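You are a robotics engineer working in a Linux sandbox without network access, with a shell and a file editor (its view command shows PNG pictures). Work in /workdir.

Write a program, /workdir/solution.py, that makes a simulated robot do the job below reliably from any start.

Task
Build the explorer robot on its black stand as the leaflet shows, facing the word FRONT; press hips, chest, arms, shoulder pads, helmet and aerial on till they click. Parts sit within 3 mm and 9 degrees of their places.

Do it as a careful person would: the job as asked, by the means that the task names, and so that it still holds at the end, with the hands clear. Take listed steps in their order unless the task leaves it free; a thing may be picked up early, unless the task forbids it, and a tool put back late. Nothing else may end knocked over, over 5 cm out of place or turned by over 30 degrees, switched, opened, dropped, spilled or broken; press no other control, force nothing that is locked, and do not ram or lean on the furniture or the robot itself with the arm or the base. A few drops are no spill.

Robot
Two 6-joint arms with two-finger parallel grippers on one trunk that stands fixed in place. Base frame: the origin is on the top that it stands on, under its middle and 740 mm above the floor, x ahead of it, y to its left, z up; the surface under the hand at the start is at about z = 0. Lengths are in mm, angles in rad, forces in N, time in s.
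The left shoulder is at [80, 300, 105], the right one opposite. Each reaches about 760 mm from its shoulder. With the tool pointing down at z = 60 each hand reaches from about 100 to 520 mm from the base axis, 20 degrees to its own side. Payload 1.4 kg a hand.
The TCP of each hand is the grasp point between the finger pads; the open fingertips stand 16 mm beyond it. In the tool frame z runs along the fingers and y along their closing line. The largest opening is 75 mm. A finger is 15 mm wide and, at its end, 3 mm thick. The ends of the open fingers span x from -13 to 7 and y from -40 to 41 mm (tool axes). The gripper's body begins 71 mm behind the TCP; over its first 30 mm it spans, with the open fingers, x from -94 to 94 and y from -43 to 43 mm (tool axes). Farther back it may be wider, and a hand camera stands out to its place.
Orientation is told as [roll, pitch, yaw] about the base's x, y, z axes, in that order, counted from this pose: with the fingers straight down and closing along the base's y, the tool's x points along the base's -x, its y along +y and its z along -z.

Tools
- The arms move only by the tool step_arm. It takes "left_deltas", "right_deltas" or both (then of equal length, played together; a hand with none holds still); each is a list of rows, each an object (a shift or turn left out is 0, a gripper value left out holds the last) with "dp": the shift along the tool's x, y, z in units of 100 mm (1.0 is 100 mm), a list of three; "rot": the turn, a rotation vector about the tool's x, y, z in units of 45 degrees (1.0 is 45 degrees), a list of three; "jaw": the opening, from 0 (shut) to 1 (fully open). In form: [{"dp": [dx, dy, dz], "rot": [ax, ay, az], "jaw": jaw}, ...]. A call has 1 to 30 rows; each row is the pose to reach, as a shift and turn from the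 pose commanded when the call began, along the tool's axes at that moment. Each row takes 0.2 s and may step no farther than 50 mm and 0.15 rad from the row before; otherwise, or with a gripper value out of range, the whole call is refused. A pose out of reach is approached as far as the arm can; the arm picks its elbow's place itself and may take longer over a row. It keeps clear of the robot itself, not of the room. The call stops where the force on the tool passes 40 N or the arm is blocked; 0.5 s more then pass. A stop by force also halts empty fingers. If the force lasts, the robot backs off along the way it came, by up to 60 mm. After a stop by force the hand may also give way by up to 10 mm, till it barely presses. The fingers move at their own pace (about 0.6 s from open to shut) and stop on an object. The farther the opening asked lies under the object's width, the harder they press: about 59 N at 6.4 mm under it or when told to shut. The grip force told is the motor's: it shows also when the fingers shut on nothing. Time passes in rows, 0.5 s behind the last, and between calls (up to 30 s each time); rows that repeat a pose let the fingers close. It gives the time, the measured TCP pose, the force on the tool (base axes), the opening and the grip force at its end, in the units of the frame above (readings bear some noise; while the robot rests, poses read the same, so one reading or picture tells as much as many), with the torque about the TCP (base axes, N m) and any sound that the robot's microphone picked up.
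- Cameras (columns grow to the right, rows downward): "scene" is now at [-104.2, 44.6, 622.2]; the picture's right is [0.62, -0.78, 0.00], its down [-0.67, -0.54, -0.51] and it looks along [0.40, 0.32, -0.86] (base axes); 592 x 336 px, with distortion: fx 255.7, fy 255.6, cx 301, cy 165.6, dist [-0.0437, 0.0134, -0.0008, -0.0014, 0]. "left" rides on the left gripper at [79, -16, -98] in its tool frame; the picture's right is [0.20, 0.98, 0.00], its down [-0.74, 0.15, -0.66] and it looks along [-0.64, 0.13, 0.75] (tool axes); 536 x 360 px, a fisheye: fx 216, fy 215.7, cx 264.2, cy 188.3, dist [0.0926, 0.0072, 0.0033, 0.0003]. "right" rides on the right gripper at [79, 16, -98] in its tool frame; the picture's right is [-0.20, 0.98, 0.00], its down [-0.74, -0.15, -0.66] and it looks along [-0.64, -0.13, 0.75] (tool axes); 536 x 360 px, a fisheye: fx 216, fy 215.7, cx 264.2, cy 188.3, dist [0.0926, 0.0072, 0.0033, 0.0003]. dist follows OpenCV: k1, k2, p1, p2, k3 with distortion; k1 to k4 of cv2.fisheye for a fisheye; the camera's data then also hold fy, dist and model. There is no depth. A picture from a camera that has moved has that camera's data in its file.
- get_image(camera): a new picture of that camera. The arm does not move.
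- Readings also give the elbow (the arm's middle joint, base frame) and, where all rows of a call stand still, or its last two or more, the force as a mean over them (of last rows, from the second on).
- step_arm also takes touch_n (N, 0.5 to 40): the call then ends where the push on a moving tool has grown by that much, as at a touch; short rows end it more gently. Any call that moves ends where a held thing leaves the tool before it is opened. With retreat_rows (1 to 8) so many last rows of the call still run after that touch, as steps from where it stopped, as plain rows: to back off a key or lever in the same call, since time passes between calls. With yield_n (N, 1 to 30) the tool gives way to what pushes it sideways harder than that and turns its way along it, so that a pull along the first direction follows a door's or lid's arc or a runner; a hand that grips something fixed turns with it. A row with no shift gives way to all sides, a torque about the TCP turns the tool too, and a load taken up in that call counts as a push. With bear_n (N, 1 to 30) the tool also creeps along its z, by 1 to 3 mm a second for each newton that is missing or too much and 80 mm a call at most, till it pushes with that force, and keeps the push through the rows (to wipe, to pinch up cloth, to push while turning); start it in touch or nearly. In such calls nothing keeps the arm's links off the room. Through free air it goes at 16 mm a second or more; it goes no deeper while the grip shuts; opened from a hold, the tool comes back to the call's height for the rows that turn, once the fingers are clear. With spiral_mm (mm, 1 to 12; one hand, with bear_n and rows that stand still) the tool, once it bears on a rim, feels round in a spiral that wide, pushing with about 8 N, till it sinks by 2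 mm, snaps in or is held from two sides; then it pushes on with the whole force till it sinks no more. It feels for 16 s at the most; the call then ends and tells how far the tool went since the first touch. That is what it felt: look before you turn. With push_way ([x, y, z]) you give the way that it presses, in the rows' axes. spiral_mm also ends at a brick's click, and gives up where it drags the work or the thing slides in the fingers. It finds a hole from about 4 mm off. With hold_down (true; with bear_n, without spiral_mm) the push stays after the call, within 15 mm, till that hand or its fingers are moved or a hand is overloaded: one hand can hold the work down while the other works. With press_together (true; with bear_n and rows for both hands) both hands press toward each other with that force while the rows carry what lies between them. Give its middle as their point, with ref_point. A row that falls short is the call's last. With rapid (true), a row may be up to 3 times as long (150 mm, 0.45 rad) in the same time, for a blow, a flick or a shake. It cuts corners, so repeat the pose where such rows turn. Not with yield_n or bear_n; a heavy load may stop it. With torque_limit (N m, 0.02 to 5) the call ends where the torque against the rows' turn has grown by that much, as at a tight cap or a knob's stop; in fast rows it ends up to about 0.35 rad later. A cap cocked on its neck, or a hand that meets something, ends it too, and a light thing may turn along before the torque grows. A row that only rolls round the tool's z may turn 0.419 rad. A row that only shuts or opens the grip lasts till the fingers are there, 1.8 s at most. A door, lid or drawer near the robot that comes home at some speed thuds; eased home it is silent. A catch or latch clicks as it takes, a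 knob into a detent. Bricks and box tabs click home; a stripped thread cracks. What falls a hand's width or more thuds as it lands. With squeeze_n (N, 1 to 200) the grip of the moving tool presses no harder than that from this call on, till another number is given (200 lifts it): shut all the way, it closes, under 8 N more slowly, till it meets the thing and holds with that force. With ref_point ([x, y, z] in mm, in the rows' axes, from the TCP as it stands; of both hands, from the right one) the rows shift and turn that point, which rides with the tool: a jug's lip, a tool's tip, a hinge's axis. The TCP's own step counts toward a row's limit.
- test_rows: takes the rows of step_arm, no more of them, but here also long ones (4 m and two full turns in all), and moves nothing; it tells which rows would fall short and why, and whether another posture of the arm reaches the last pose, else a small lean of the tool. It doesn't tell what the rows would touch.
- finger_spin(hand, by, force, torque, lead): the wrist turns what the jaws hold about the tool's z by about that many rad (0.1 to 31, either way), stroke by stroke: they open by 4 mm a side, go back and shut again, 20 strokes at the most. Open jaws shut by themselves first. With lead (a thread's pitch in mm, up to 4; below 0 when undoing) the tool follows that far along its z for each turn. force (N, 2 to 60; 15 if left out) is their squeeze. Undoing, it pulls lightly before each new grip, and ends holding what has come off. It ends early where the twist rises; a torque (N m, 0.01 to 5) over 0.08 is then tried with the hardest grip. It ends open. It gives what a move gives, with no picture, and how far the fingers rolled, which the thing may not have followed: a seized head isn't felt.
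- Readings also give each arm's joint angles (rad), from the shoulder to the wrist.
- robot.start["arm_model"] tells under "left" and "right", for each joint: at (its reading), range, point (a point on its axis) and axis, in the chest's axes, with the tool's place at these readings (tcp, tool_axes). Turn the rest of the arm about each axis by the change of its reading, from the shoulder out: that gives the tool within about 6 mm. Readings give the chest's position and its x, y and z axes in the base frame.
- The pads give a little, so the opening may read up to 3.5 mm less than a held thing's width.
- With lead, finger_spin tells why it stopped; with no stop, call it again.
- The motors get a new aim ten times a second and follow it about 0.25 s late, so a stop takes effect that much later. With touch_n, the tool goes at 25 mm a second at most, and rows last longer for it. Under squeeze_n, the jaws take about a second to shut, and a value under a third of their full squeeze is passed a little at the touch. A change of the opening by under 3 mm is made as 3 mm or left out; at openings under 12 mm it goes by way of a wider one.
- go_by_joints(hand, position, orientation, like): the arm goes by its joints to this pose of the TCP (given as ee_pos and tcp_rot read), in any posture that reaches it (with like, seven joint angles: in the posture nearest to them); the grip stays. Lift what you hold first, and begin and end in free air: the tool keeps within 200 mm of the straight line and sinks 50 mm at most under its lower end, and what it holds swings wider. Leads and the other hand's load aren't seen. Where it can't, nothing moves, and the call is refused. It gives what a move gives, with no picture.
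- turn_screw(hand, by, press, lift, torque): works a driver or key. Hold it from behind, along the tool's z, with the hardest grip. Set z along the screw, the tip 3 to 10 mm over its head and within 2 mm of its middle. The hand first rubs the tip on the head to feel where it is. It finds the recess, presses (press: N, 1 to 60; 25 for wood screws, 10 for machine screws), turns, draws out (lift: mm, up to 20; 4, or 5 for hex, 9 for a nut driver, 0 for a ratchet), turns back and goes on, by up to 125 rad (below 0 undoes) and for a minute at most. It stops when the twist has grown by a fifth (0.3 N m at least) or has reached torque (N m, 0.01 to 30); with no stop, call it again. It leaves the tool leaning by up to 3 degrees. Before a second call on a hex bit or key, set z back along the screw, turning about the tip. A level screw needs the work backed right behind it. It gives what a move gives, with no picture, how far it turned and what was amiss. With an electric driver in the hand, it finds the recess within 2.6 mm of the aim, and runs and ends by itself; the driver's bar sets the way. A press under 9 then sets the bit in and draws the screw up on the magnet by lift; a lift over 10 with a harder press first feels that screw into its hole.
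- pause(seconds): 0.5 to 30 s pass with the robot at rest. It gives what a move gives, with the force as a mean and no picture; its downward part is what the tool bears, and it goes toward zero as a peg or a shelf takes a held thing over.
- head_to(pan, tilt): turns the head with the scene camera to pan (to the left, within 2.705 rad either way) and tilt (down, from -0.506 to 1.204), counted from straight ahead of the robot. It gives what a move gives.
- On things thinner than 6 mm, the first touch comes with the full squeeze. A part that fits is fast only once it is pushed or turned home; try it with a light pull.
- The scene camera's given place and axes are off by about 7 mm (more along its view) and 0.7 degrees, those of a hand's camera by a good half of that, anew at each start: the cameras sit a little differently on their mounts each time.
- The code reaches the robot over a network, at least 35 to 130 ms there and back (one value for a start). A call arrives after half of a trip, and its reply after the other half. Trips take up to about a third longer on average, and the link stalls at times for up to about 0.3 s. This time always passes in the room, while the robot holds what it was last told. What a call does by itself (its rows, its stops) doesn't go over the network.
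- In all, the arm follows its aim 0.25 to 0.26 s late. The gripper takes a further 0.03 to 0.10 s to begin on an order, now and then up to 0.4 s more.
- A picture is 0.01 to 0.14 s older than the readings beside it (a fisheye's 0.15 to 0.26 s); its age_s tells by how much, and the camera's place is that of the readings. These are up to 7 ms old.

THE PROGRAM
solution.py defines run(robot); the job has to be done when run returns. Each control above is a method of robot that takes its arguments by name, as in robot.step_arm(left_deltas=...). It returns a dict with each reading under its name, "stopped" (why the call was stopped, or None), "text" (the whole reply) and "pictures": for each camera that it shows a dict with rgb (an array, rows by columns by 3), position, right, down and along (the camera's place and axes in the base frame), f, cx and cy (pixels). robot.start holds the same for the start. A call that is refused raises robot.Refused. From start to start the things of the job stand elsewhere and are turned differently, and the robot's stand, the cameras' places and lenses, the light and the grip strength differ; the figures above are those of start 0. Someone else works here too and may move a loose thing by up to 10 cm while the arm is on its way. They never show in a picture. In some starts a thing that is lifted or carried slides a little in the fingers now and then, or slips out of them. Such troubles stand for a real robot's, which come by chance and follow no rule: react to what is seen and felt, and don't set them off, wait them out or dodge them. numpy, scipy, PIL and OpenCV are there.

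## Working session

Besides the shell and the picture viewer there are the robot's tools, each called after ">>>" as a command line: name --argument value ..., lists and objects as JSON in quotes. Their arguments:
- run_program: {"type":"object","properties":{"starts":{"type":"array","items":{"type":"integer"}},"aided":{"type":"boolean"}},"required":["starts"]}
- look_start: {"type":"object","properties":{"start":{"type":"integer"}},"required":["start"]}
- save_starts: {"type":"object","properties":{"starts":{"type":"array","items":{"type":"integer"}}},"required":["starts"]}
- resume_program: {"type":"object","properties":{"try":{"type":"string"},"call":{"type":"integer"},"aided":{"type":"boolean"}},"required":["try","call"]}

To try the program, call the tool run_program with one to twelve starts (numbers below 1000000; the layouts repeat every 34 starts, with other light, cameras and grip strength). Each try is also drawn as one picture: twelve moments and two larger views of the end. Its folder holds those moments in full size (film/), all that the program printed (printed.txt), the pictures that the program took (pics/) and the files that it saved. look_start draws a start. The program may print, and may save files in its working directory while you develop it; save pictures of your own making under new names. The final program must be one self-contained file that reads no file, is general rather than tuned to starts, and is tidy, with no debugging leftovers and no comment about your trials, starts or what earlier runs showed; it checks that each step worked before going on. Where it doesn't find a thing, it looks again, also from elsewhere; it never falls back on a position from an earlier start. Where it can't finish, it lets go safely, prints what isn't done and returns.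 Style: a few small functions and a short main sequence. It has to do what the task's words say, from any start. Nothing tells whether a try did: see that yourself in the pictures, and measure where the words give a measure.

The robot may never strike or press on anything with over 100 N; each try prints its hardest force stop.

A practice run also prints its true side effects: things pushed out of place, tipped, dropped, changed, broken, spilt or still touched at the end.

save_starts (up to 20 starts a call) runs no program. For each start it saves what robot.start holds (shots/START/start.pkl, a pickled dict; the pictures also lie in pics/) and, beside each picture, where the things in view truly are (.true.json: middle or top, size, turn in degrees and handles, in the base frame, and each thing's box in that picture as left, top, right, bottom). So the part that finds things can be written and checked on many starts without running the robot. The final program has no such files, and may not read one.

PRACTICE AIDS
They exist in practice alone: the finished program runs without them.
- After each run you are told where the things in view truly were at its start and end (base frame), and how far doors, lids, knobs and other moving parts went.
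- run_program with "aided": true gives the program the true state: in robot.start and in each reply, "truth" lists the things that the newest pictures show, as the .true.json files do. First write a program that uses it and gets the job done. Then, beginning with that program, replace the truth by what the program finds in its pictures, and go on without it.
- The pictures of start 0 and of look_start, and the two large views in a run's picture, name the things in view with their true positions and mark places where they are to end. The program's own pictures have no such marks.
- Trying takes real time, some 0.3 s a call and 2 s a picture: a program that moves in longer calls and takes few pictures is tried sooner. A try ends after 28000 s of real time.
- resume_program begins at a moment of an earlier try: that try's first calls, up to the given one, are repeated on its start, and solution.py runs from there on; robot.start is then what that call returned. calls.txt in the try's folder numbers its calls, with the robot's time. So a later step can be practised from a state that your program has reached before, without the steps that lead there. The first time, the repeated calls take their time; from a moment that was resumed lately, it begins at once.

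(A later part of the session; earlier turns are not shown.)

```bash
cd /workdir && cat bench.py
```

```text
from plan import *

def about_base(azimuth, radius, z, pitch, twist=0, roll=0):
    return pose(tool(azimuth, pitch, roll) @ rz(np.radians(twist)), rz(np.radians(azimuth)) @ [radius, 0, 0] + [60, 300, z])

# Tool poses about the arm's base from which its camera sees the whole work area.
SURVEY = np.array([(8, 290, 185, 14, 0, 0), (-12, 250, 185, 12, 10, 0), (-38, 240, 185, 12, -10, 8), (-62, 300, 170, 10, 15, -8),
                   (-72, 190, 140, 0, 0, 0), (-45, 140, 130, 0, -20, 0), (-5, 150, 135, 0, -30, 10), (28, 250, 180, 12, -25, 0),
                   (34, 400, 180, 20, -30, -10), (22, 480, 195, 34, 0, 0), (6, 440, 200, 30, 15, 8), (-20, 360, 205, 22, 45, 0)])

@dataclass
class Seat:
    """A part's place on the thing that takes it."""
    kind: Kind
    support: Thing
    offset: tuple
    entry: float
    click: bool
    facing: Thing
    yaw: float = 0.0

    def turned(self, step):
        """This seat; for the flag, whose rod fits any way round, then also turned more and more, by so many degrees."""
        return [replace(self, yaw=np.radians(a)) for a in (sorted(range(-180, 180, step), key=abs) if self.kind is FLAG else [0])]

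    def at(self, height=0.0):
        """The part's pose so high above its place; within the play of its peg it faces as the stand does."""
        T = self.support.pose @ pose(p=self.offset)
        return lifted(T @ pose(rz(np.clip(difference(self.facing.pose, T)[5], -.07, .07) + self.yaw)), height)

    def height_of(self, thing):
        """How high above this place a thing is that has started on its peg or in its hole; else None."""
        x, y, z = apply(inv(self.at()) @ thing.pose, self.kind.mouth) - self.kind.mouth
        return z if thing.kind is self.kind and thing.upright and np.hypot(x, y) < 5 and -15 < z < self.entry - 3 else None

class Bench:
    """What stands where, and the arm's ways between it."""

    def __init__(self, robot):
        self.arm, self.dice = Arm(robot), np.random.default_rng(0)
        self.things, self.built, self.held, self.in_hand, self.stale = [], [], None, None, False

    def all(self, kind):
        return [t for t in self.things if t.kind is kind]

    def loose(self):
        return [t for t in self.things if t.kind.grips and t not in self.built and t is not self.held]

    def on_table(self, thing):
        return apply(thing.pose, thing.shape.points)[:, 2].min() < 2.5

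    def seat(self):
        """The place of the next part, or of the last when all are on."""
        kind, support, *fit = STEPS[min(len(self.built), len(STEPS) - 1)]
        stand = self.all(STAND)[0]
        return Seat(kind, stand if support is None else self.built[support], *fit, stand)

    def bearing(self, point):
        """Azimuth (degrees) and distance of a point from the arm's base."""
        x, y, _ = apply(inv(self.arm.cal.trunk()), point) - BASE
        return np.degrees(np.arctan2(y, x)), np.hypot(x, y)

    def obstacles(self, *but):
        things = [(t.shape, t.pose) for t in self.things if t not in but and t is not self.held]
        trunk = self.arm.cal.trunk()
        return things + [(OTHER_HAND, trunk @ read_pose(self.arm.reply, "right")), (BODY, trunk)]

    def near(self, thing, pics):
        return in_the_way(self.obstacles(thing), thing.shape, thing.pose, pics)

    def way(self, T, opening=None):
        """Corners of a free way to a tool pose, or None."""
        arm, load = self.arm, self.held and (self.held.shape, self.in_hand)
        arm.fix = np.eye(4)
        return route(arm, arm.joints(T), max(arm.width, opening or 0), self.obstacles(), load) if margin(arm.joints(T)) > 0 else None

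    def travel(self, T, opening=None):
        arm, way = self.arm, self.way(T, opening)
        if way is None:
            raise Trouble("no free way")
        path = []
        for a, b in zip([arm.q] + way, way):
            n = int(np.abs(b - a) @ SWEEP / 45) + 1
            path += [a + (b - a) * k / n for k in range(1, n + 1)]
        arm.follow(path, opening)
        if arm.strays():
            note("  STRAYS", arm.q - arm.aim)
            arm.take_over()
            arm.follow(way[-1:])

    def look(self):
        """A picture; where it shows bare table in a thing's place, the bench is marked for a new survey."""
        pic = self.arm.look()
        for thing in self.loose():
            uv, _, _, area = pixels_over(pic, thing.shape, thing.pose, 200)
            if len(uv) * area > 200 and np.median(likeness(sample(pic.tints, uv)[:, None], np.array([MAT, WOOD]), 1).max(1)) > .6:
                note("  gone?", thing.kind.name, len(uv) * area)
                self.stale = True
        return pic

    def first_survey(self):
        """Calibrates the arm on the mat, and finds the things."""
        arm, pics = self.arm, []
        arm.follow([raised(arm.q, height) for height in (140, 160, 180)], rest=0)
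        for k, place in enumerate(SURVEY):
            with suppress(Trouble):
                arm.follow([ik(about_base(*place))], (50, 25, 8, 35, 75)[k % 5])
                pics.append(arm.snap())
        self.take_stock(arm.calibrate(pics), False)

    def survey(self, pics, anew=None):
        """Looks over the work area again, from other places than before, adding to these pictures. One kind may be sought anew."""
        arm, places = self.arm, SURVEY + np.eye(6)[0] * sum(self.bearing(stand.middle)[0] + 8 for stand in self.all(STAND))
        nearer = lambda place: np.linalg.norm(about_base(*place)[:3, 3] - arm.tool()[:3, 3])
        for place in np.roll(places, -np.argmin([nearer(place) for place in places]), 0):
            for _ in range(12):
                T = arm.cal.trunk() @ about_base(*place + self.dice.uniform(-1, 1, 6) * [10, 50, 25, 8, 25, 10])
                q = arm.joints(T)
                if margin(q) > .05 and clearance(arm, q, OPEN, self.obstacles(), far=31) > 30:
                    with suppress(Trouble):
                        self.travel(T, self.dice.choice([5, 40, OPEN]))
                        pics.append(arm.look())
                    break
        self.things = [t for t in self.things if t.kind is not anew or t in self.built]
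        self.take_stock(pics, True)

    def take_stock(self, pics, fallen, doubted=()):
        """Keeps the things that the pictures still show in their places (all but the doubted, if some are), and looks for the others."""
        if not pics:
            raise Trouble("there is no free place to look from")
        self.stale, was, stood = False, self.things, [t.pose for t in self.all(STAND)]
        self.things = list(self.built)
        scene = Scene(pics, self.obstacles())
        for thing in was:
            if thing not in self.built and thing not in doubted and (doubted or thing.kind is LEAFLET or scene.confirms(thing, was)):
                self.things.append(scene.add(thing))
        self.things += [] if self.all(STAND) else scene.find([STAND], 80, 6) or [t for t in was if t.kind is STAND]
        if not self.all(STAND):
            return
        stand, seat = self.all(STAND)[0], self.seat()
        if stood:
            self.carry_along(stand, stood[0])
        self.things += [] if self.all(LEAFLET) else scene.find_leaflet(stand)
        if fallen and not doubted and seat.kind in self.missing():
            self.things += scene.find_among(seat.kind, [seat.at(height) for height in np.arange(0, seat.entry, 3)])
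        self.things += scene.find([kind for kind in self.missing() if kind not in (LEAFLET, FLAG, LANTERN)], fallen=fallen)
        for rack, kind in itertools.product(self.all(RACK), [kind for kind in (FLAG, LANTERN) if kind in self.missing()]):
            self.things += scene.find_among(kind, [rack.pose @ pose(p=hole) for hole in RACK_HOLES])
        if fallen:
            self.things += scene.find([kind for kind in self.missing() if kind.grips], 16, 12, True)
        for thing in self.loose():
            if thing.upright and thing not in was:
                period = 2 * np.pi / thing.kind.turns
                thing.pose = thing.pose @ pose(rz(period * np.rint(difference(stand.pose, thing.pose)[5] / period)))
        note("found", len(self.things), "missing", [kind.name for kind in self.missing()], [(t.kind.name, *t.pose[:2, 3].round().tolist(), t.pose[2, :3].round(1).tolist()) for t in self.things if fallen and t not in was])

    def carry_along(self, stand, stood):
        """If the stand has been moved from where it stood, what is built on it has gone with it."""
        stand.pose = stand.pose @ pose(rz(np.pi * (stand.pose[:3, 0] @ stood[:3, 0] < 0)))
        if np.linalg.norm(difference(stand.pose, stood) * [1, 1, 1, 50, 50, 50]) > 5:
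            for thing in self.built:
                thing.pose = stand.pose @ inv(stood) @ thing.pose

    def missing(self):
        kinds = [STAND, LEAFLET, RACK] + [step[0] for step in STEPS]
        for thing in self.things:
            kinds.remove(thing.kind)
        return kinds
```

```bash
cd /workdir && cat plan.py arm.py
```

```text
from arm import *


def distance(a, A, b, B, far):
    """The gap between two shapes, told up to far."""
    if np.linalg.norm(apply(A, a.middle) - apply(B, b.middle)) > a.radius + b.radius + far:
        return far
    for one, T, two, U in ((a, A, b, B), (b, B, a, A)):
        dots = apply(inv(U) @ T, one.dots)
        dots = dots[((dots > two.low - far) & (dots < two.high + far)).all(1)]
        if len(dots):
            far = min(far, two.gap(np.eye(4), dots).min())
    return far

def clearance(arm, q, width, obstacles, held=None, far=8.0, floor=0.0):
    """How near the arm at these joint angles, and what it holds (shape, pose in the tool), come to the table and the obstacles.

    From parts that are high up on the figure, all but the fingers have to keep some millimetres more."""
    T = arm.tool(q)
    balls, radii = links(q)
    balls = apply(arm.cal.trunk(), balls)
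    bodies = lambda spare: [(gripper(round(width), spare), T), (wrist(spare), T)] + ([(held[0], T @ held[1])] if held else [])
    gap = min(far, *[apply(U, shape.points)[:, 2].min() + floor for shape, U in bodies(0)])
    for other, V in obstacles:
        spare = 6 if V[2, 3] > 70 else 0
        if other is not BODY and (np.linalg.norm(balls - apply(V, other.middle), axis=1) - radii).min() < other.radius + far + spare:
            gap = min(gap, (other.gap(V, balls) - radii).min() - spare)
        for shape, U in bodies(spare):
            gap = min(gap, distance(shape, U, other, V, max(gap, 0)))
        if gap < 0:
            break
    return gap

def route(arm, goal, width, obstacles, held=None):
    """Corners of a free way in joint space from where the arm is to goal, or None."""
    ends = [(arm.tool(q), clearance(arm, q, width, obstacles, held, 20)) for q in (arm.q, goal)]

    def free(a, b):
        n = int(np.abs(b - a) @ SWEEP / 12.5) + 1
        for k in np.random.default_rng(0).permutation(n) + .5:
            q = a + (b - a) * k / n
            need = min([room] + [gap - 3 + caution * np.linalg.norm(difference(arm.tool(q), T) * [1, 1, 1, 100, 100, 100]) for T, gap in ends])
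            if (need < room or k % 2 < 1) and clearance(arm, q, width, obstacles, held, need + .1) < need:
                return False
        return True

    rng = np.random.default_rng(1)
    about = lambda q, spread: np.clip(q + rng.normal(0, spread, 6), LIMITS[:, 0] + .06, LIMITS[:, 1] - .06)
    for (room, caution), attempt in itertools.product(((20, .15), (11, .05)), range(100)):
        height = (0, 90, 130, 180, 240, 300, 360)[attempt] if attempt < 7 else rng.uniform(100, 380)
        way = [arm.q, raised(arm.q, height), raised(goal, height), goal]
        if attempt >= 7 and attempt % 3 == 0:
            way[1:3] = way[1:2] * rng.integers(2) + [about((way[1] + way[2]) / 2, .25)] + way[2:3] * rng.integers(2)
        elif attempt >= 7 and attempt % 3 == 1:
            way[2:3] = raised(beside := about(goal, .08), height), beside
        elif attempt >= 7:
            way[1:2] = (beside := about(arm.q, .08)), raised(beside, height)
        if all(free(a, b) for a, b in zip(way, way[1:])):
            for k in range(len(way) - 2, 0, -1):
                if free(way[k - 1], way[k + 1]):
                    del way[k]
            return way[1:]

class Grasp:
    """The tool's pose in a part's frame."""

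    def __init__(self, kind, G, width, drawback):
        self.kind, self.G, self.width, self.drawback = kind, G, width, drawback

    @cached_property
    def fits(self):
        """Whether the hand keeps clear of the rest of the part; a flag's cloth may be turned aside a little."""
        near = lambda shape: distance(shape, self.G, self.kind.shape, np.eye(4), 5)
        shut, ajar = (self.width + extra for extra in ((6, 16) if self.kind is FLAG else (1, 10)))
        return near(gripper(round(shut))) > -.2 and near(gripper(round(ajar))) > 2.5 and near(WRIST) > 4

@lru_cache(None)
def grasps(kind):
    found = []
    for point, axis, width, drawback in kind.grips:
        for y in (axis, -axis)[:1 if kind.round else 2]:
            for lean in np.radians(range(0, 360, 4)):
                z = turn(y * lean) @ (X if y[2] else -Z)
                for depth, cost in ((3, 0), (8, 1), (11.5, 5)):
                    G = pose(np.array([np.cross(y, z), y, z]).T, point - z * depth)
                    rise = max(0, 2.5 - apply(G, gripper(20).points[:16])[:, 2].min())
                    rise *= rise < 12 and z[2] < -.2
                    found.append(Grasp(kind, lifted(G, rise), width, drawback + cost + rise / 5))
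    return found

def comfort(arm, poses):
    """How awkward each of these tool poses is for the arm and its camera."""
    q, up = ik(inv(arm.cal.trunk()) @ poses) - arm.cal.x[:6], poses[:, 2]
    lowest = (up[:, :3] @ np.vstack([gripper(20).points[:16], WRIST.points[:8]]).T).min(1) + up[:, 3]
    lean, room = np.degrees(np.arctan2(-up[:, 0], -up[:, 2])), margin(q)
    cost = ((lean - 30) / 20) ** 2 + 6 * np.abs(up[:, 1]) + 3 * np.maximum(0, 1 - room / .3) + 6 * np.maximum(0, q[:, 2] - 2.4)
    cost += np.maximum(0, 55 - up @ LENS[:, 3]) / 10 + (q[:, 5] / 1.6) ** 2 + 2 * np.maximum(0, 2.5 - lowest)
    possible = (room > .06) & (lowest > 0) & (up[:, 2] < -.2) & (np.abs(up[:, 1]) < .5) & (up[:, 0] < .8)
    return np.where(possible, cost + arm.dislike(poses), np.inf)

def way_out(arm, T, width, obstacles, need, length=40):
    """A pose to which the open hand can draw back straight from T, or None."""
    back = -T[:3, 2]
    for way in (back, unit(back + [0, 0, 1]), np.array([0, 0, 1.]), unit(back * [1, 1, .2])):
        end = pose(p=way * length) @ T
        path = [arm.joints(U) for U in between(T, end, 14)]
        if all(margin(q) > .04 and clearance(arm, q, width, obstacles, far=need + .1, floor=2) > need for q in path):
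            return end

def way_clear(arm, obstacles):
    """Joint angles a short way off, in the direction in which the hand gets clear of things best."""
    J = jac(arm.q) * np.array([1, 1, 1, 60, 60, 60])[:, None]
    ways = unit(np.random.default_rng(0).normal(size=(120, 6)) * [1, 1, 1, .3, .3, .3]) * 35
    ends = np.clip(arm.q + ways @ J @ np.linalg.inv(J.T @ J + 100 * np.eye(6)), LIMITS[:, 0] + .04, LIMITS[:, 1] - .04)
    return max(ends, key=lambda end: sum(clearance(arm, q, arm.width, obstacles, far=15) for q in np.linspace(arm.q, end, 5)[1:]))
from scene import *

STIFFNESS = np.array([90, 90, 90, 10, 10, 10]) * 1e3
OPEN = 75.0

class Trouble(Exception):
    """A step went wrong in a way that calls for a fresh look."""

def friction(q):
    """How far each joint trails its command; it grows with the weight that the joint bears."""
    return np.array([.0035, .001, .002, .009, .009, .01]) + np.abs(weight_lever(q)) * [0, 4.6e-5, 4.4e-5, 7e-5, 7e-5, 0]

def between(A, B, step=8.0):
    """Poses on the straight way from A (left out) to B."""
    d = difference(B, A)
    n = int(max(np.linalg.norm(d[:3]) / step, np.linalg.norm(d[3:]) * 150 / step)) + 1
    return [shifted(A, d * k / n) for k in range(1, n + 1)]

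def raised(q, height):
    """Joint angles with the tool brought up to a height, leaning as it must."""
    goal = np.r_[fk(q)[:2, 3], height]
    for _ in range(12 if height > fk(q)[2, 3] else 0):
        J, e = jac(q), goal - fk(q)[:3, 3]
        free = np.diag(np.clip(np.minimum(q - LIMITS[:, 0], LIMITS[:, 1] - q) * 4 - .3, .01, 1))
        A = np.vstack([J[:3], J[3:] * 40]) @ free
        d = free @ np.linalg.solve(A.T @ A + 300 * np.eye(6), A.T @ np.r_[e * 40 / max(40, np.linalg.norm(e)), 0, 0, 0])
        q = np.clip(q + d, LIMITS[:, 0] + .05, LIMITS[:, 1] - .05)
    return q

class Arm:
    """The left arm: moves in joint space with its friction allowed for, and knows from the mat where it truly is."""

    def __init__(self, robot):
        self.robot, self.mat, self.fix = robot, None, np.eye(4)
        self.snaps, self.pops, self.shunned = 0, 0, []
        self.read(robot.start)
        self.cal = Calibration(inv(read_pose(robot.start)) @ Picture(robot.start["pictures"]["left"]).told)
        self.opening, self.side, self.sag = OPEN, np.zeros(6), np.array([0, 0, .005, -.002, 0, 0])
        self.take_over()

    def listen(self, reply):
        """Counts the clicks of joints that go home, and the pops of those that come apart."""
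        heard = reply.get("heard") or ""
        self.snaps, self.pops = self.snaps + heard.count("snap"), self.pops + heard.count("pop")
        return reply

    def read(self, reply):
        self.reply, self.q, self.width = self.listen(reply), ik(read_pose(reply)), reply["left_width"]
        if np.isnan(self.q).any():
            self.q = np.delete(reply["left_joint angles"], 2)

    def take_over(self):
        """Makes the present pose the commanded one, so that later rows count from a known pose."""
        self.aim = self.q.copy()
        T = fk(self.aim)
        with suppress(self.robot.Refused):
            self.read(self.robot.go_by_joints(hand="left", position=T[:3, 3].tolist(),
                                              orientation=Rot.from_matrix(T[:3, :3] @ DOWN).as_euler("xyz").tolist()))

    def send(self, aims, opening=None, **how):
        """Commands joint angles, one row each."""
        rows = [self.aim]
        for aim in aims:
            aim, last = np.clip(aim, LIMITS[:, 0] + .003, LIMITS[:, 1] - .003), rows[-1]
            for n in range(1, 99):
                poses = [fk(last + (aim - last) * k / n) for k in range(n + 1)]
                steps = np.array([difference(a, b) for a, b in zip(poses, poses[1:])])
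                gentle = min(aim[2], last[2]) > .65 or abs(aim[2] - last[2]) < .035 * n
                if gentle and np.linalg.norm(steps[:, :3], axis=1).max() < 48 and np.linalg.norm(steps[:, 3:], axis=1).max() < .145:
                    break
            rows += [last + (aim - last) * k / n for k in range(1, n + 1)]
        self.opening = self.opening if opening is None else float(np.clip(opening, 0, OPEN))
        for first in range(1, len(rows), 30):
            part = rows[first:first + 30]
            deltas = [inv(fk(self.aim)) @ fk(q) for q in part]
            self.read(self.robot.step_arm(left_deltas=[
                {"dp": (D[:3, 3] / 100).tolist(), "rot": (rotvec(D) * 4 / np.pi).tolist(), "jaw": self.opening / OPEN} for D in deltas], **how))
            self.aim = part[-1]
            why = self.reply["stopped"] or ("reach" in self.reply["text"] and "a pose was out of reach")
            if why:
                self.take_over()
                raise Trouble(why)

    def follow(self, path, opening=None, rest=2, driven=1):
        """Runs through joint angles, the command of each driven joint ahead of it by the friction."""
        aims, last = [], self.q
        for q in path:
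            self.side = np.clip(self.side + (q - last) / .002, -1, 1)
            aims.append(q + self.side * friction(q) * driven - self.sag); last = q
        self.send(aims + aims[-1:] * rest, opening)

    def tool(self, q=None):
        return self.fix @ self.cal.tool(self.q if q is None else q, self.side * .01)

    def joints(self, T):
        return self.cal.joints(inv(self.fix) @ T, self.side * .01)

    def slide(self, T, step=8.0, **how):
        """Moves the tool straight to T."""
        path = [self.joints(U) for U in between(self.tool(), T, step)]
        if min(margin(q) for q in path) <= 0:
            raise Trouble("a straight move is out of reach")
        self.follow(path, **how)

    def reach(self, T):
        """Moves the tool straight to T, and makes up for what the fingertips are then off."""
        self.slide(T)
        for _ in range(2):
            short = apply(T, FINGERTIP) - apply(self.tool(), FINGERTIP)
            note("   short", short)
            if not 2 < np.linalg.norm(short * [1, 1, 1.5]) < 10:
                break
            self.steer(FINGERTIP, [short / 2, short])

    def creep(self, T):
        """Moves the tool straight to T; then the base and the shoulder make up for what the fingertips are off."""
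        self.slide(lifted(T, 4), 6)
        for _ in range(7):
            J = self.cal.trunk()[:3, :3] @ jac(self.q, FINGERTIP)[:3] * [1, 1, 0, 0, 0, 0]
            short = np.linalg.pinv(J) @ (apply(T, FINGERTIP) - apply(self.tool(), FINGERTIP))
            way = np.sign(short) * (np.abs(short) > .003)
            if not way.any():
                return
            slip = np.clip(.6 * friction(self.q) - way * (self.aim - self.slack()), 0, .008)
            self.send([self.aim + way * (np.minimum(np.abs(short), .012) + slip)] * 3)

    def strays(self):
        """Whether the arm, in free air, stands farther from its command than friction explains."""
        return self.q[2] > .55 and (np.abs(self.slack() - self.aim) - friction(self.q)).max() > .03

    def rise(self, height, step=8.0):
        """Lifts the tool straight up; where the arm cannot do so, it leans as it must."""
        T = lifted(self.tool(), height)
        if margin(self.joints(T)) > .02:
            return self.slide(T, step)
        self.follow([raised(self.q, fk(self.q)[2, 3] + height * k / 4) for k in range(1, 5)])

    def slack(self):
        """The command under which every joint stays where it is, in the middle of its friction."""
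        return self.q - self.sag

    def steer(self, point, shifts):
        """Carries a point of the tool through small shifts, by the shoulder and two wrist joints alone."""
        driven = np.array([0, 1, 0, 1, 1, 0])
        J = self.cal.trunk()[:3, :3] @ jac(self.q, point)[:3] * driven
        self.follow(self.q + np.array(shifts) @ np.linalg.pinv(J).T, driven=driven)

    def outward(self):
        """The level direction from the arm's base to its hand."""
        return unit((self.tool()[:3, 3] - apply(self.cal.trunk(), BASE)) * [1, 1, 0])

    def push(self, base, point, force):
        """Commands the arm beyond base by as much as it takes to bear on a point with this force."""
        self.send([base + jac(self.q, point)[:3].T @ (force @ self.cal.trunk()[:3, :3]) / STIFFNESS] * 2)

    def jaw(self, opening, squeeze=200):
        """Moves the fingers with the joints slack; a stretched arm keeps its command, as a new one would move it."""
        self.send([self.slack() if self.q[2] > 1 else self.aim] * (2 if squeeze > 50 else 10), opening, squeeze_n=squeeze)

    def dislike(self, poses):
        """A cost for tool poses like those that have just gone wrong."""
        return sum((4 * np.exp(-(((poses - T) * [6, 6, 6, .03]) ** 2).sum((1, 2)) / 4) for T in self.shunned), np.zeros(len(poses)))

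    def holds(self):
        return self.reply["left_gripper_force"] > 15 and self.width > self.opening + 1.5

    def snap(self):
        """A picture with the arm's state."""
        pic = Picture(self.listen(self.robot.get_image(camera="left"))["pictures"]["left"])
        pic.q, pic.push, pic.width, pic.grid = self.q, self.side * .01, self.width, None
        return pic

    def expect(self, pic):
        return self.cal.camera(pic.q, self.cal.terms(pic.q, pic.push))[0]

    def set_pose(self, pic, C):
        pic.pose, pic.tool = C, C @ inv(self.cal.mount())
        pic.blockers = [(gripper(round(pic.width) + 1), pic.tool)]
        tint(pic, self.mat_colour)

    def calibrate(self, pics):
        """Learns the arm's errors from a round of pictures, the surest first. Gives those whose pose the grid told."""
        seed = max(pics, key=lambda pic: len(ridges(pic)[0]))
        self.mat = find_mat(seed, self.expect(seed))
        self.mat_colour = np.median(np.vstack([pic.rgb[matmask(pic) > 0] for pic in pics]), 0)
        left, done = list(pics), []
        while left:
            for pic in left:
                pic.grid = pic.grid or grid_pose(pic, self.expect(pic), self.mat)
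            options = [(unwrap(self.cal, pic, self.mat), pic) for pic in left if pic.grid and (done or pic is seed)]
            options = [(lead, C, pic) for (C, misfit, lead), pic in options if misfit < 100]
            if not options:
                break
            _, C, pic = max(options, key=lambda o: o[0])
            pic.pose = C
            self.cal.learn(pic.q, pic.push, C, pic.grid[1])
            left.remove(pic); done.append(pic)
        self.fit_fingers(pics)
        for pic in done:
            self.set_pose(pic, pic.pose)
        return done

    def look(self):
        """A picture whose pose is taken from the mat's grid where that shows, which also improves the calibration."""
        pic = self.snap()
        C = self.expect(pic)
        pic.grid = grid_pose(pic, C, self.mat)
        if pic.grid:
            U, misfit, lead = unwrap(self.cal, pic, self.mat)
            pic.info = misfit, lead
            if misfit < 150 and lead > 15:
                cov = pic.grid[1]
                C = shifted(U, cov @ np.linalg.solve(cov + 4 * NOISE, difference(C, U)))
                self.cal.learn(pic.q, pic.push, U, cov)
        self.set_pose(pic, C)
        self.fix = pic.tool @ inv(self.cal.tool(pic.q, pic.push))
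        return pic

    def fit_fingers(self, pics):
        """Finds where the camera truly sits on the hand from the fingers in its pictures."""
        views = []
        for pic in pics:
            view = copy.copy(pic); view.pose, view.blockers, view.tints = self.cal.mount0, (), None
            view.own = Shape(*finger_solids(max(pic.width, .1), 4)); views.append(view)
        T = np.eye(4)
        for span in (12, 4):
            T = search(views[0].own, T, views, np.eye(6)[:3], [span] * 3)
        T, share, _ = refine(views[0].own, T, views, np.diag([.01] * 3 + [3e5] * 3))
        self.cal.pin_mount(inv(T) @ self.cal.mount0)
        return share
```

```bash
cd /workdir && cat parts.py shapes.py
```

```text
from fit import *

RACK_HOLES = np.array([(0, -32, 4), (0, 32, 4)])
SLANT = [unit(X + Y), unit(X - Y)]

class Kind:
    """A sort of part: its shape, and where it can be gripped as (point, closing axis, width, drawback)."""

    def __init__(self, name, solids, grips=(), turns=1, mouth=0, lean=0):
        self.name, self.shape, self.grips, self.turns = name, Shape(*solids), grips, turns
        self.mouth, self.round = np.array([0, 0, mouth]), turns > 4
        self.lean = moved(np.eye(4), np.r_[0, 0, 0, 0, lean, 0], self.mouth)
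        self.spins = [pose(rz(2 * np.pi * k / turns)) for k in range(turns)]
        self.paints = np.setdiff1d(self.shape.paint, [HOLE])

    @cached_property
    def inside(self):
        """Points that fill the part."""
        points = np.random.default_rng(0).uniform(self.shape.low, self.shape.high, (20000, 3))
        return points[self.shape.gap(np.eye(4), points) < 0]

    @cached_property
    def centre(self):
        return self.inside.mean(0) * ([0, 0, 1] if self.round else 1)

    def tilted(self, T, axis):
        """The part, resting at T, tilted about an axis by most of what would tip it over."""
        poses = [moved(T, np.r_[0 * Z, axis * a], apply(T, self.centre)) for a in np.radians(range(0, 72, 3))]
        rises = [-apply(U, self.shape.points)[:, 2].min() for U in poses]
        k = int(.75 * np.argmax(np.diff(rises, append=-9) < 0))
        return lifted(poses[k], rises[k])

    @cached_property
    def rests(self):
        """The poses in which it can lie on the table, each with how far it may tip from there."""
        shape, centre, found = self.shape, self.centre, []
        for normal in ConvexHull(shape.points).equations[:, :3]:
            R = Rot.align_vectors([-Z], [normal])[0].as_matrix()
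            points = (shape.points - centre) @ R.T
            height = -points[:, 2].min()
            foot = ConvexHull(points[points[:, 2] < .4 - height, :2], qhull_options="QJ")
            lean = -foot.equations[:, 2].max() / height
            if lean > .02:
                found.append((-lean, len(found), pose(R, (0, 0, height) - R @ centre * Z)))
        rests = []
        for lean, _, T in sorted(found):
            if all(T[2, :3] @ S[:3, :3] @ U[2, :3] < .965 for U, _ in rests for S in self.spins):
                rests.append((T, -lean))
        return rests

class Thing:
    def __init__(self, kind, T):
        self.kind, self.shape, self.pose = kind, kind.shape, T

    @property
    def middle(self):
        return apply(self.pose, self.shape.middle)

    @property
    def upright(self):
        return self.pose[2, 2] > .97

    @property
    def freedom(self):
        """How firmly a fit is held to the thing's pose: one that lies, or stands in a hole, may lean."""
        return STANDING if self.upright and self.pose[2, 3] < 2 else LEANING

def socket(z, width):
    return "hole", block(z, z + .05, width, width)

def bore(z, width, **at):
    return "hole", rod(z, z + .05, width, **at)

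def arm_kind(name, s):
    x = s * 18.2
    return Kind(name, [("white", block(63, 75, 17, 16.6, x=s * .5)), ("white", block(18, 75, 18, 18, 1.4, x=x)),
                       ("white", block(0, 18, 20, 45, 3.3, x=x, y=-11.5)), ("grey", block(0, 22, 20, 20, 2.6, x=x, y=-44)),
                       socket(75, 7.9), bore(22, 8.6, x=x, y=-44)],
                [((s * 6, 0, 68), Y, 18, 0), ((x, 0, 62), Y, 18, 1), ((s * 9.6, 0, 69), X, 35, 1), ((x, 0, 40), Y, 18, 4)], mouth=63, lean=-s * .06)

BOOT = Kind("boot", [("purple", block(0, 8.8, 28, 44, 3, y=-4) + ring(16, 24, 26, 2.5, y=1)),
                     ("grey", block(0, 4.8, 22, 9.3, 2, y=-29.4) + ring(8.8, 22, 3.2, 1.5, y=-27.8)), socket(16, 10.3)],
            [((0, 0, 7), X, 28, 0), ((0, -8, 6), Y, 52, 8)])
KNEE = [(s * w / 2, y, z) for z, w, out in ((24, 9, -15), (33, 17.5, -20.6), (43.6, 12.4, -15.7)) for y in (out, -11.5) for s in (-1, 1)]
SHIN = Kind("shin", [("white", ring(0, 28, 29, 4) + ring(15.5, 28, 31, 4, y=1) + ring(44, 22.3, 23.4, 3.2)), ("purple", KNEE), socket(44, 10.3)],
            [((0, 0, 14), X, 28, 0), ((0, 1, 12), Y, 31, 6)])
THIGH = Kind("thigh", [("grey", ring(0, 22, 22, 4) + ring(18, 26, 26, 4) + ring(36, 22, 22, 4)), socket(36, 10.3)],
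             [((0, 0, 18), X, 26, 0), ((0, 0, 18), Y, 26, 0)], 4)
HIPS = Kind("hips", [("white", block(0, 12, 68, 28, 4) + ring(20, 58.5, 26.4, 4)), ("white", peg(20, 50, 11.6, 2.5)),
                     ("orange", block(2, 16.5, 15.6, 6, y=-14.6))],
            [((0, -1.8, 10), Y, 31.6, 0), ((0, 0, 33), X, 11.6, 1), ((0, 0, 33), Y, 11.6, 1)])
WAIST = Kind("waist", [("black", ring(0, 30, 22, 4) + ring(8, 34, 26, 4) + ring(16, 30, 22, 4)), socket(16, 12.3)],
             [((0, 0, 8), X, 34, 0), ((0, 0, 8), Y, 26, 0)], 2)
CHEST = Kind("chest", [("purple", ring(0, 45.5, 30, 4) + ring(26, 60, 36, 5, y=-1) + ring(46, 56, 30, 5)), ("grey", peg(46, 58, 9.6, 2.4)),
                       ("white", block(20, 35.5, 23.5, 6, y=-18.1)), ("grey", block(6, 12, 24, 28, y=30)), ("grey", peg(12, 24.5, 7.2, 2.5, y=32.3))]
             + [("grey", solid) for s in (-1, 1) for solid in (block(14, 30, 19, 20, x=s * 36.8), peg(30, 53.7, 7.1, 2.4, x=s * 39))],
             [((0, -2, 30), Y, 38, 0), ((0, 0, 55), X, 9.6, 3), ((0, 0, 55), Y, 9.6, 3), ((38, 0, 24), Y, 20, 6), ((-38, 0, 24), Y, 20, 6),
              ((0, 34, 9), X, 24, 6), ((0, 0, 5), X, 51, 8)])
RIGHT_ARM, LEFT_ARM = arm_kind("right arm", -1), arm_kind("left arm", 1)
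PAD = Kind("shoulder pad", [("orange", block(0, 10, 20, 28, 3) + ring(16, 14.3, 18.5, 3))],
           [((0, 0, 7), X, 20, 0), ((0, 0, 7), Y, 28, 0), ((0, 0, 10.5), X, 20, 8)], 2)
BACKPACK = Kind("backpack", [("grey", block(0, 22, 59, 24, 4)), bore(22, 16.8, x=18), bore(22, 16.8, x=-18)],
                [((0, 0, 14), X, 59, 0), ((0, 0, 14), Y, 24, 0), ((0, 6, 16), X, 59, 1), ((0, -6, 16), X, 59, 1)], 2)
TANK = Kind("tank", [("blue", disc(0, 13.5) + rod(1.3, 36.2, 16) + disc(42.2, 9.2)), ("grey", rod(42.2, 46, 5))], [((0, 0, 32), X, 16, 0), ((0, 0, 23), Z, 46, 6)], 24)
HELMET = Kind("helmet", [("white", ring(0, 24.3, 24.3, 4.3) + block(8, 23, 32, 30, 4.7) + ring(30, 22.4, 22.4, 4.4)), ("white", peg(30, 38.4, 6.1, 2)),
                         ("visor", block(11.2, 20, 22, 5, y=-14.6))],
              [((0, 0, 15), X, 32, 0), ((0, -1, 15), Y, 32, 0)] + [((0, 0, 15), axis, 37.2, 4) for axis in SLANT])
RODS = [[(s * x, y, z) for x, z in ((8.2, 7.6), (5.6, 10), (23.9, 24.8), (21.3, 27.4)) for y in (-2.1, 2.1)] for s in (-1, 1)]
AERIAL = Kind("aerial", [("orange", block(0, 13.6, 16, 16, 2))] + [("orange", solid) for solid in RODS],
              [((0, 0, 8), Y, 16, 0), ((0, 0, 14.5), Y, 16, 1), ((0, 0, 24.8), X, 47.8, 12)], 2)
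CLOTH = Shape(("green", [(x, y, z) for y in (-.5, .5) for x, z in ((4, 63), (4, 86), (32, 74.5))]))
FLAG = Kind("flag", [("grey", rod(0, 88, 8)), *CLOTH.solids],
            [((0, 0, 76), rz(a) @ Y, 8, 6 * abs(a)) for a in np.radians(range(-30, 31, 10))]
            + [((0, 0, 30), rz(a) @ Y, 8, 2) for a in np.radians(range(0, 180, 30))]
            + [((0, y, z), X, 8, 3) for y in (-2, 2) for z in (32, 44)])
LANTERN = Kind("lantern", [("black", rod(0, 26.7, 7.8)), ("yellow", rod(26.7, 44, 14)), ("yellow", disc(44, 14) + rod(52.4, 57, 22))],
               [((0, 0, 36), X, 14, 1), ((0, 0, 55), X, 22, 0)], 24)
STAND = Kind("stand", [("black", ring(0, 132, 96, 17, y=-4) + ring(16, 124.4, 88.4, 15, y=-4))] + [("grey", peg(16, 124.2, 9.5, 3, x=x)) for x in (-21, 21)])
LEAFLET = Kind("leaflet", [("white", [(x, y, z) for x in (-210, 210) for y, z in ((-96, 0), (96, 0), (50, 265), (45, 265))])])
RACK = Kind("rack", [("black", block(0, 20, 28, 96, 3)), bore(20, 9.4, y=32), bore(20, 9.4, y=-32)], turns=2)

# The leaflet's steps: the part's kind, the step that carries it (None: the stand), its seat on that,
# how far above the seat it begins to engage, and whether it clicks.
STEPS = [(BOOT, None, (-21, 0, 16), 108, False), (BOOT, None, (21, 0, 16), 108, False),
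         (SHIN, None, (-21, 0, 32), 92, False), (SHIN, None, (21, 0, 32), 92, False),
         (THIGH, None, (-21, 0, 76), 48, False), (THIGH, None, (21, 0, 76), 48, False),
         (HIPS, None, (0, 0, 112.5), 11.7, True), (WAIST, 6, (0, 0, 19.6), 30.4, False), (CHEST, 6, (0, 0, 36), 14, True),
         (RIGHT_ARM, 8, (-39, 0, -32), 22.7, True), (LEFT_ARM, 8, (39, 0, -32), 22.7, True),
         (PAD, 8, (-39, 0, 43), 10.7, True), (PAD, 8, (39, 0, 43), 10.7, True),
         (BACKPACK, 8, (0, 32.3, 12), 12.5, False), (TANK, 13, (-18, 0, 6), 16, False), (TANK, 13, (18, 0, 6), 16, False),
         (HELMET, 8, (0, 0, 46), 12, True), (AERIAL, 16, (0, 0, 30), 8.4, True),
         (LANTERN, 10, (18.2, -44, 4), 18, False), (FLAG, 9, (-18.2, -44, 4), 18, False)]
from calib import *

# Each paint's tint on an upright face (log red/green, log blue/green, log brightness, all against the mat's colour)
# and how far hue and brightness stray from that.
TINTS = {"white": (0, -.03, .3, .07, .4), "grey": (-.04, -.02, -.15, .07, .35), "black": (-.03, .02, -.85, .08, .35),
         "purple": (.44, .7, -.2, .2, .6), "orange": (.52, -.58, -.25, .17, .6), "blue": (-.68, .19, -.3, .16, .6),
         "yellow": (.14, -.92, 0, .18, .6), "green": (-.27, -.56, -.25, .13, .6), "mat": (-.32, -.09, -.7, .07, .5),
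         "wood": (.13, -.22, -.05, .055, .6), "visor": (-.5, .2, -.6, .3, .5), "hole": (0, 0, -1.3, .3, .6), "any": (0, 0, 0, 9, 9)}
PAINTS, PALETTE = list(TINTS), np.float32(list(TINTS.values()))
MAT, WOOD, HOLE, ANY = (PAINTS.index(name) for name in ("mat", "wood", "hole", "any"))

def likeness(tints, paint, rise=None):
    """From 0 to 1, how like a paint the tints are; rise is the upward part of the face's normal, if that is known."""
    p = PALETTE[paint]
    shade = tints[..., 2] - p[..., 2] - .55 * (.5 if rise is None else rise)
    d = ((tints[..., 0] - p[..., 0]) ** 2 + (tints[..., 1] - p[..., 1]) ** 2) / p[..., 3] ** 2
    return (1 + (d + (shade / p[..., 4]) ** 2 * (.3 if rise is None else 1)) / 6) ** -2

def tint(pic, mat_colour):
    logs = np.log(cv2.GaussianBlur(pic.rgb, (0, 0), .7) / mat_colour * [.7, 1, .9] + .08)
    red, blue = logs[..., 0] - logs[..., 1], logs[..., 2] - logs[..., 1]
    red = np.where(pic.rgb[..., 0] > 245, np.maximum(red, np.minimum(-.6 * blue, .13)), red)
    pic.tints = np.dstack([red, blue, logs.mean(-1)]).astype(np.float32)

def ring(z, wx, wy, c=0.0, x=0.0, y=0.0):
    """Corners of a level rectangle, cut off by c."""
    a, b = wx / 2, wy / 2
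    return [(x + i * u, y + j * v, z) for u, v in ([(a - c, b), (a, b - c)] if c else [(a, b)]) for i in (-1, 1) for j in (-1, 1)]

def disc(z, d, x=0.0, y=0.0):
    return [(x + d / 2 * np.cos(a), y + d / 2 * np.sin(a), z) for a in np.arange(16) * np.pi / 8]

def block(z0, z1, *size, **at):
    return ring(z0, *size, **at) + ring(z1, *size, **at)

def rod(z0, z1, d, **at):
    return disc(z0, d, **at) + disc(z1, d, **at)

def peg(z0, z1, w, tip, **at):
    return block(z0, z1 - tip, w, w, **at) + ring(z1, w - 2 * tip * .6, w - 2 * tip * .6, **at)

class Shape:
    """A union of painted convex solids."""

    def __init__(self, *solids):
        self.solids = solids
        self.points = np.vstack([p for _, p in solids]).astype(float)
        planes, first, paint, edges, start = [], [], [], [], 0
        for name, points in solids:
            hull = ConvexHull(points)
            alike = (np.abs(hull.equations[:, None] - hull.equations) < [.02, .02, .02, .3]).all(-1)
            faces, face = np.unique(alike.argmax(1), return_inverse=True)
            for i, corners in enumerate(hull.simplices):
                for k, j in enumerate(hull.neighbors[i]):
                    if face[i] < face[j]:
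                        edges.append([*np.delete(corners, k) + start, face[i] + len(planes), face[j] + len(planes)])
            first.append(len(planes)); planes += list(hull.equations[faces]); paint += [PAINTS.index(name)] * len(faces)
            start += len(points)
        self.planes, self.first, self.paint, self.edges = map(np.array, (planes, first, paint, edges))
        self.solid = np.searchsorted(self.first, np.arange(len(planes)), "right") - 1
        self.low, self.high = self.points.min(0), self.points.max(0)
        ends = self.points[self.edges[:, :2]]
        dots = np.vstack([np.linspace(a, b, int(np.linalg.norm(b - a) / 7) + 2) for a, b in ends])
        self.dots = dots[np.unique(np.rint(dots / 3), axis=0, return_index=True)[1]]
        self.middle, self.radius = (self.low + self.high) / 2, np.linalg.norm(self.high - self.low) / 2

    def cast(self, T, origin, rays):
        """Distance along each ray to the shape standing at T (inf for a miss), and the face that it meets."""
        o, r = (origin - T[:3, 3]) @ T[:3, :3], rays @ T[:3, :3]
        reach, face = np.full(len(r), np.inf), np.zeros(len(r), int)
        v = self.middle - o
        near = np.nonzero(v @ v - np.maximum(r @ v, 0) ** 2 < self.radius ** 2)[0]
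        if len(near):
            slope = (r[near] @ self.planes[:, :3].T).astype(np.float32) + np.float32(1e-9)
            t = -(self.planes[:, :3] @ o + self.planes[:, 3]).astype(np.float32) / slope
            enter = np.where(slope < 0, t, -np.inf)
            a = np.maximum.reduceat(enter, self.first, 1)
            a[(a > np.minimum.reduceat(np.where(slope > 0, t, np.inf), self.first, 1)) | (a < 0)] = np.inf
            reach[near] = a.min(1)
            face[near] = np.where(self.solid == a.argmin(1)[:, None], enter, -np.inf).argmax(1)
        return reach, face

    def gap(self, T, points):
        """How far points lie outside the shape (at least); below zero inside."""
        local = (points - T[:3, 3]) @ T[:3, :3]
        return np.maximum.reduceat(local @ self.planes[:, :3].T + self.planes[:, 3], self.first, -1).min(-1)

FINGER = [(14.7, -3.8, 6.3, .1, 2.6), (8.7, -11, 6.1, .3, 3.8), (-6.3, -23.3, 6, .6, 5.9), (-23.3, -33.7, 8.6, .5, 9.1),
          (-46.3, -51, 9.4, 1.1, 17.4), (-63, -56, 11, 1, 24)]

FINGERTIP = np.array([1, 0, 14.7])

def finger_solids(width, count):
    cuts = [[[(x, s * (width / 2 + gap + t), z) for x in (a, b) for t in (0, thick)] for z, a, b, gap, thick in FINGER] for s in (-1, 1)]
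    return [("any", c[k] + c[k + 1]) for c in cuts for k in range(count)]

@lru_cache(200)
def gripper(width, spare=0):
    """The fingers at an opening, and the body behind them with room to spare round it, in the tool frame."""
    return Shape(*finger_solids(width, 5), ("any", block(-100, spare - 63, 106 + 2 * spare, max(86, width + 50) + 2 * spare, x=-41)))

@lru_cache(2)
def wrist(spare):
    """The camera, its bracket and the hand's motor."""
    return Shape(("any", apply(LENS, np.array(block(-24 - spare, 3 + spare, 24 + 2 * spare, 24 + 2 * spare)))),
                 ("any", block(-135 - spare, spare - 100, 76 + 2 * spare, 30 + 2 * spare, x=34, y=-16)), ("any", rod(-200, -100, 78 + 2 * spare, x=-44)))

LENS = pose(np.array([[.203, -.738, -.643], [.979, .153, .133], [0, -.657, .754]]), (79, -16, -98))
WRIST = wrist(0)
OTHER_HAND = Shape(*[(paint, np.array(points) * [1, -1, 1]) for paint, points in gripper(75).solids + WRIST.solids])
BODY = Shape(*[("any", solid) for solid in (
    rod(0, 60, 132, x=60, y=300), rod(60, 165, 148, x=60, y=300), block(0, 4, 76, 216, x=50, y=300),
    rod(0, 165, 180, x=60, y=-300), block(0, 4, 130, 260, x=50, y=-300), rod(0, 600, 120, x=-12, y=-8))])
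```

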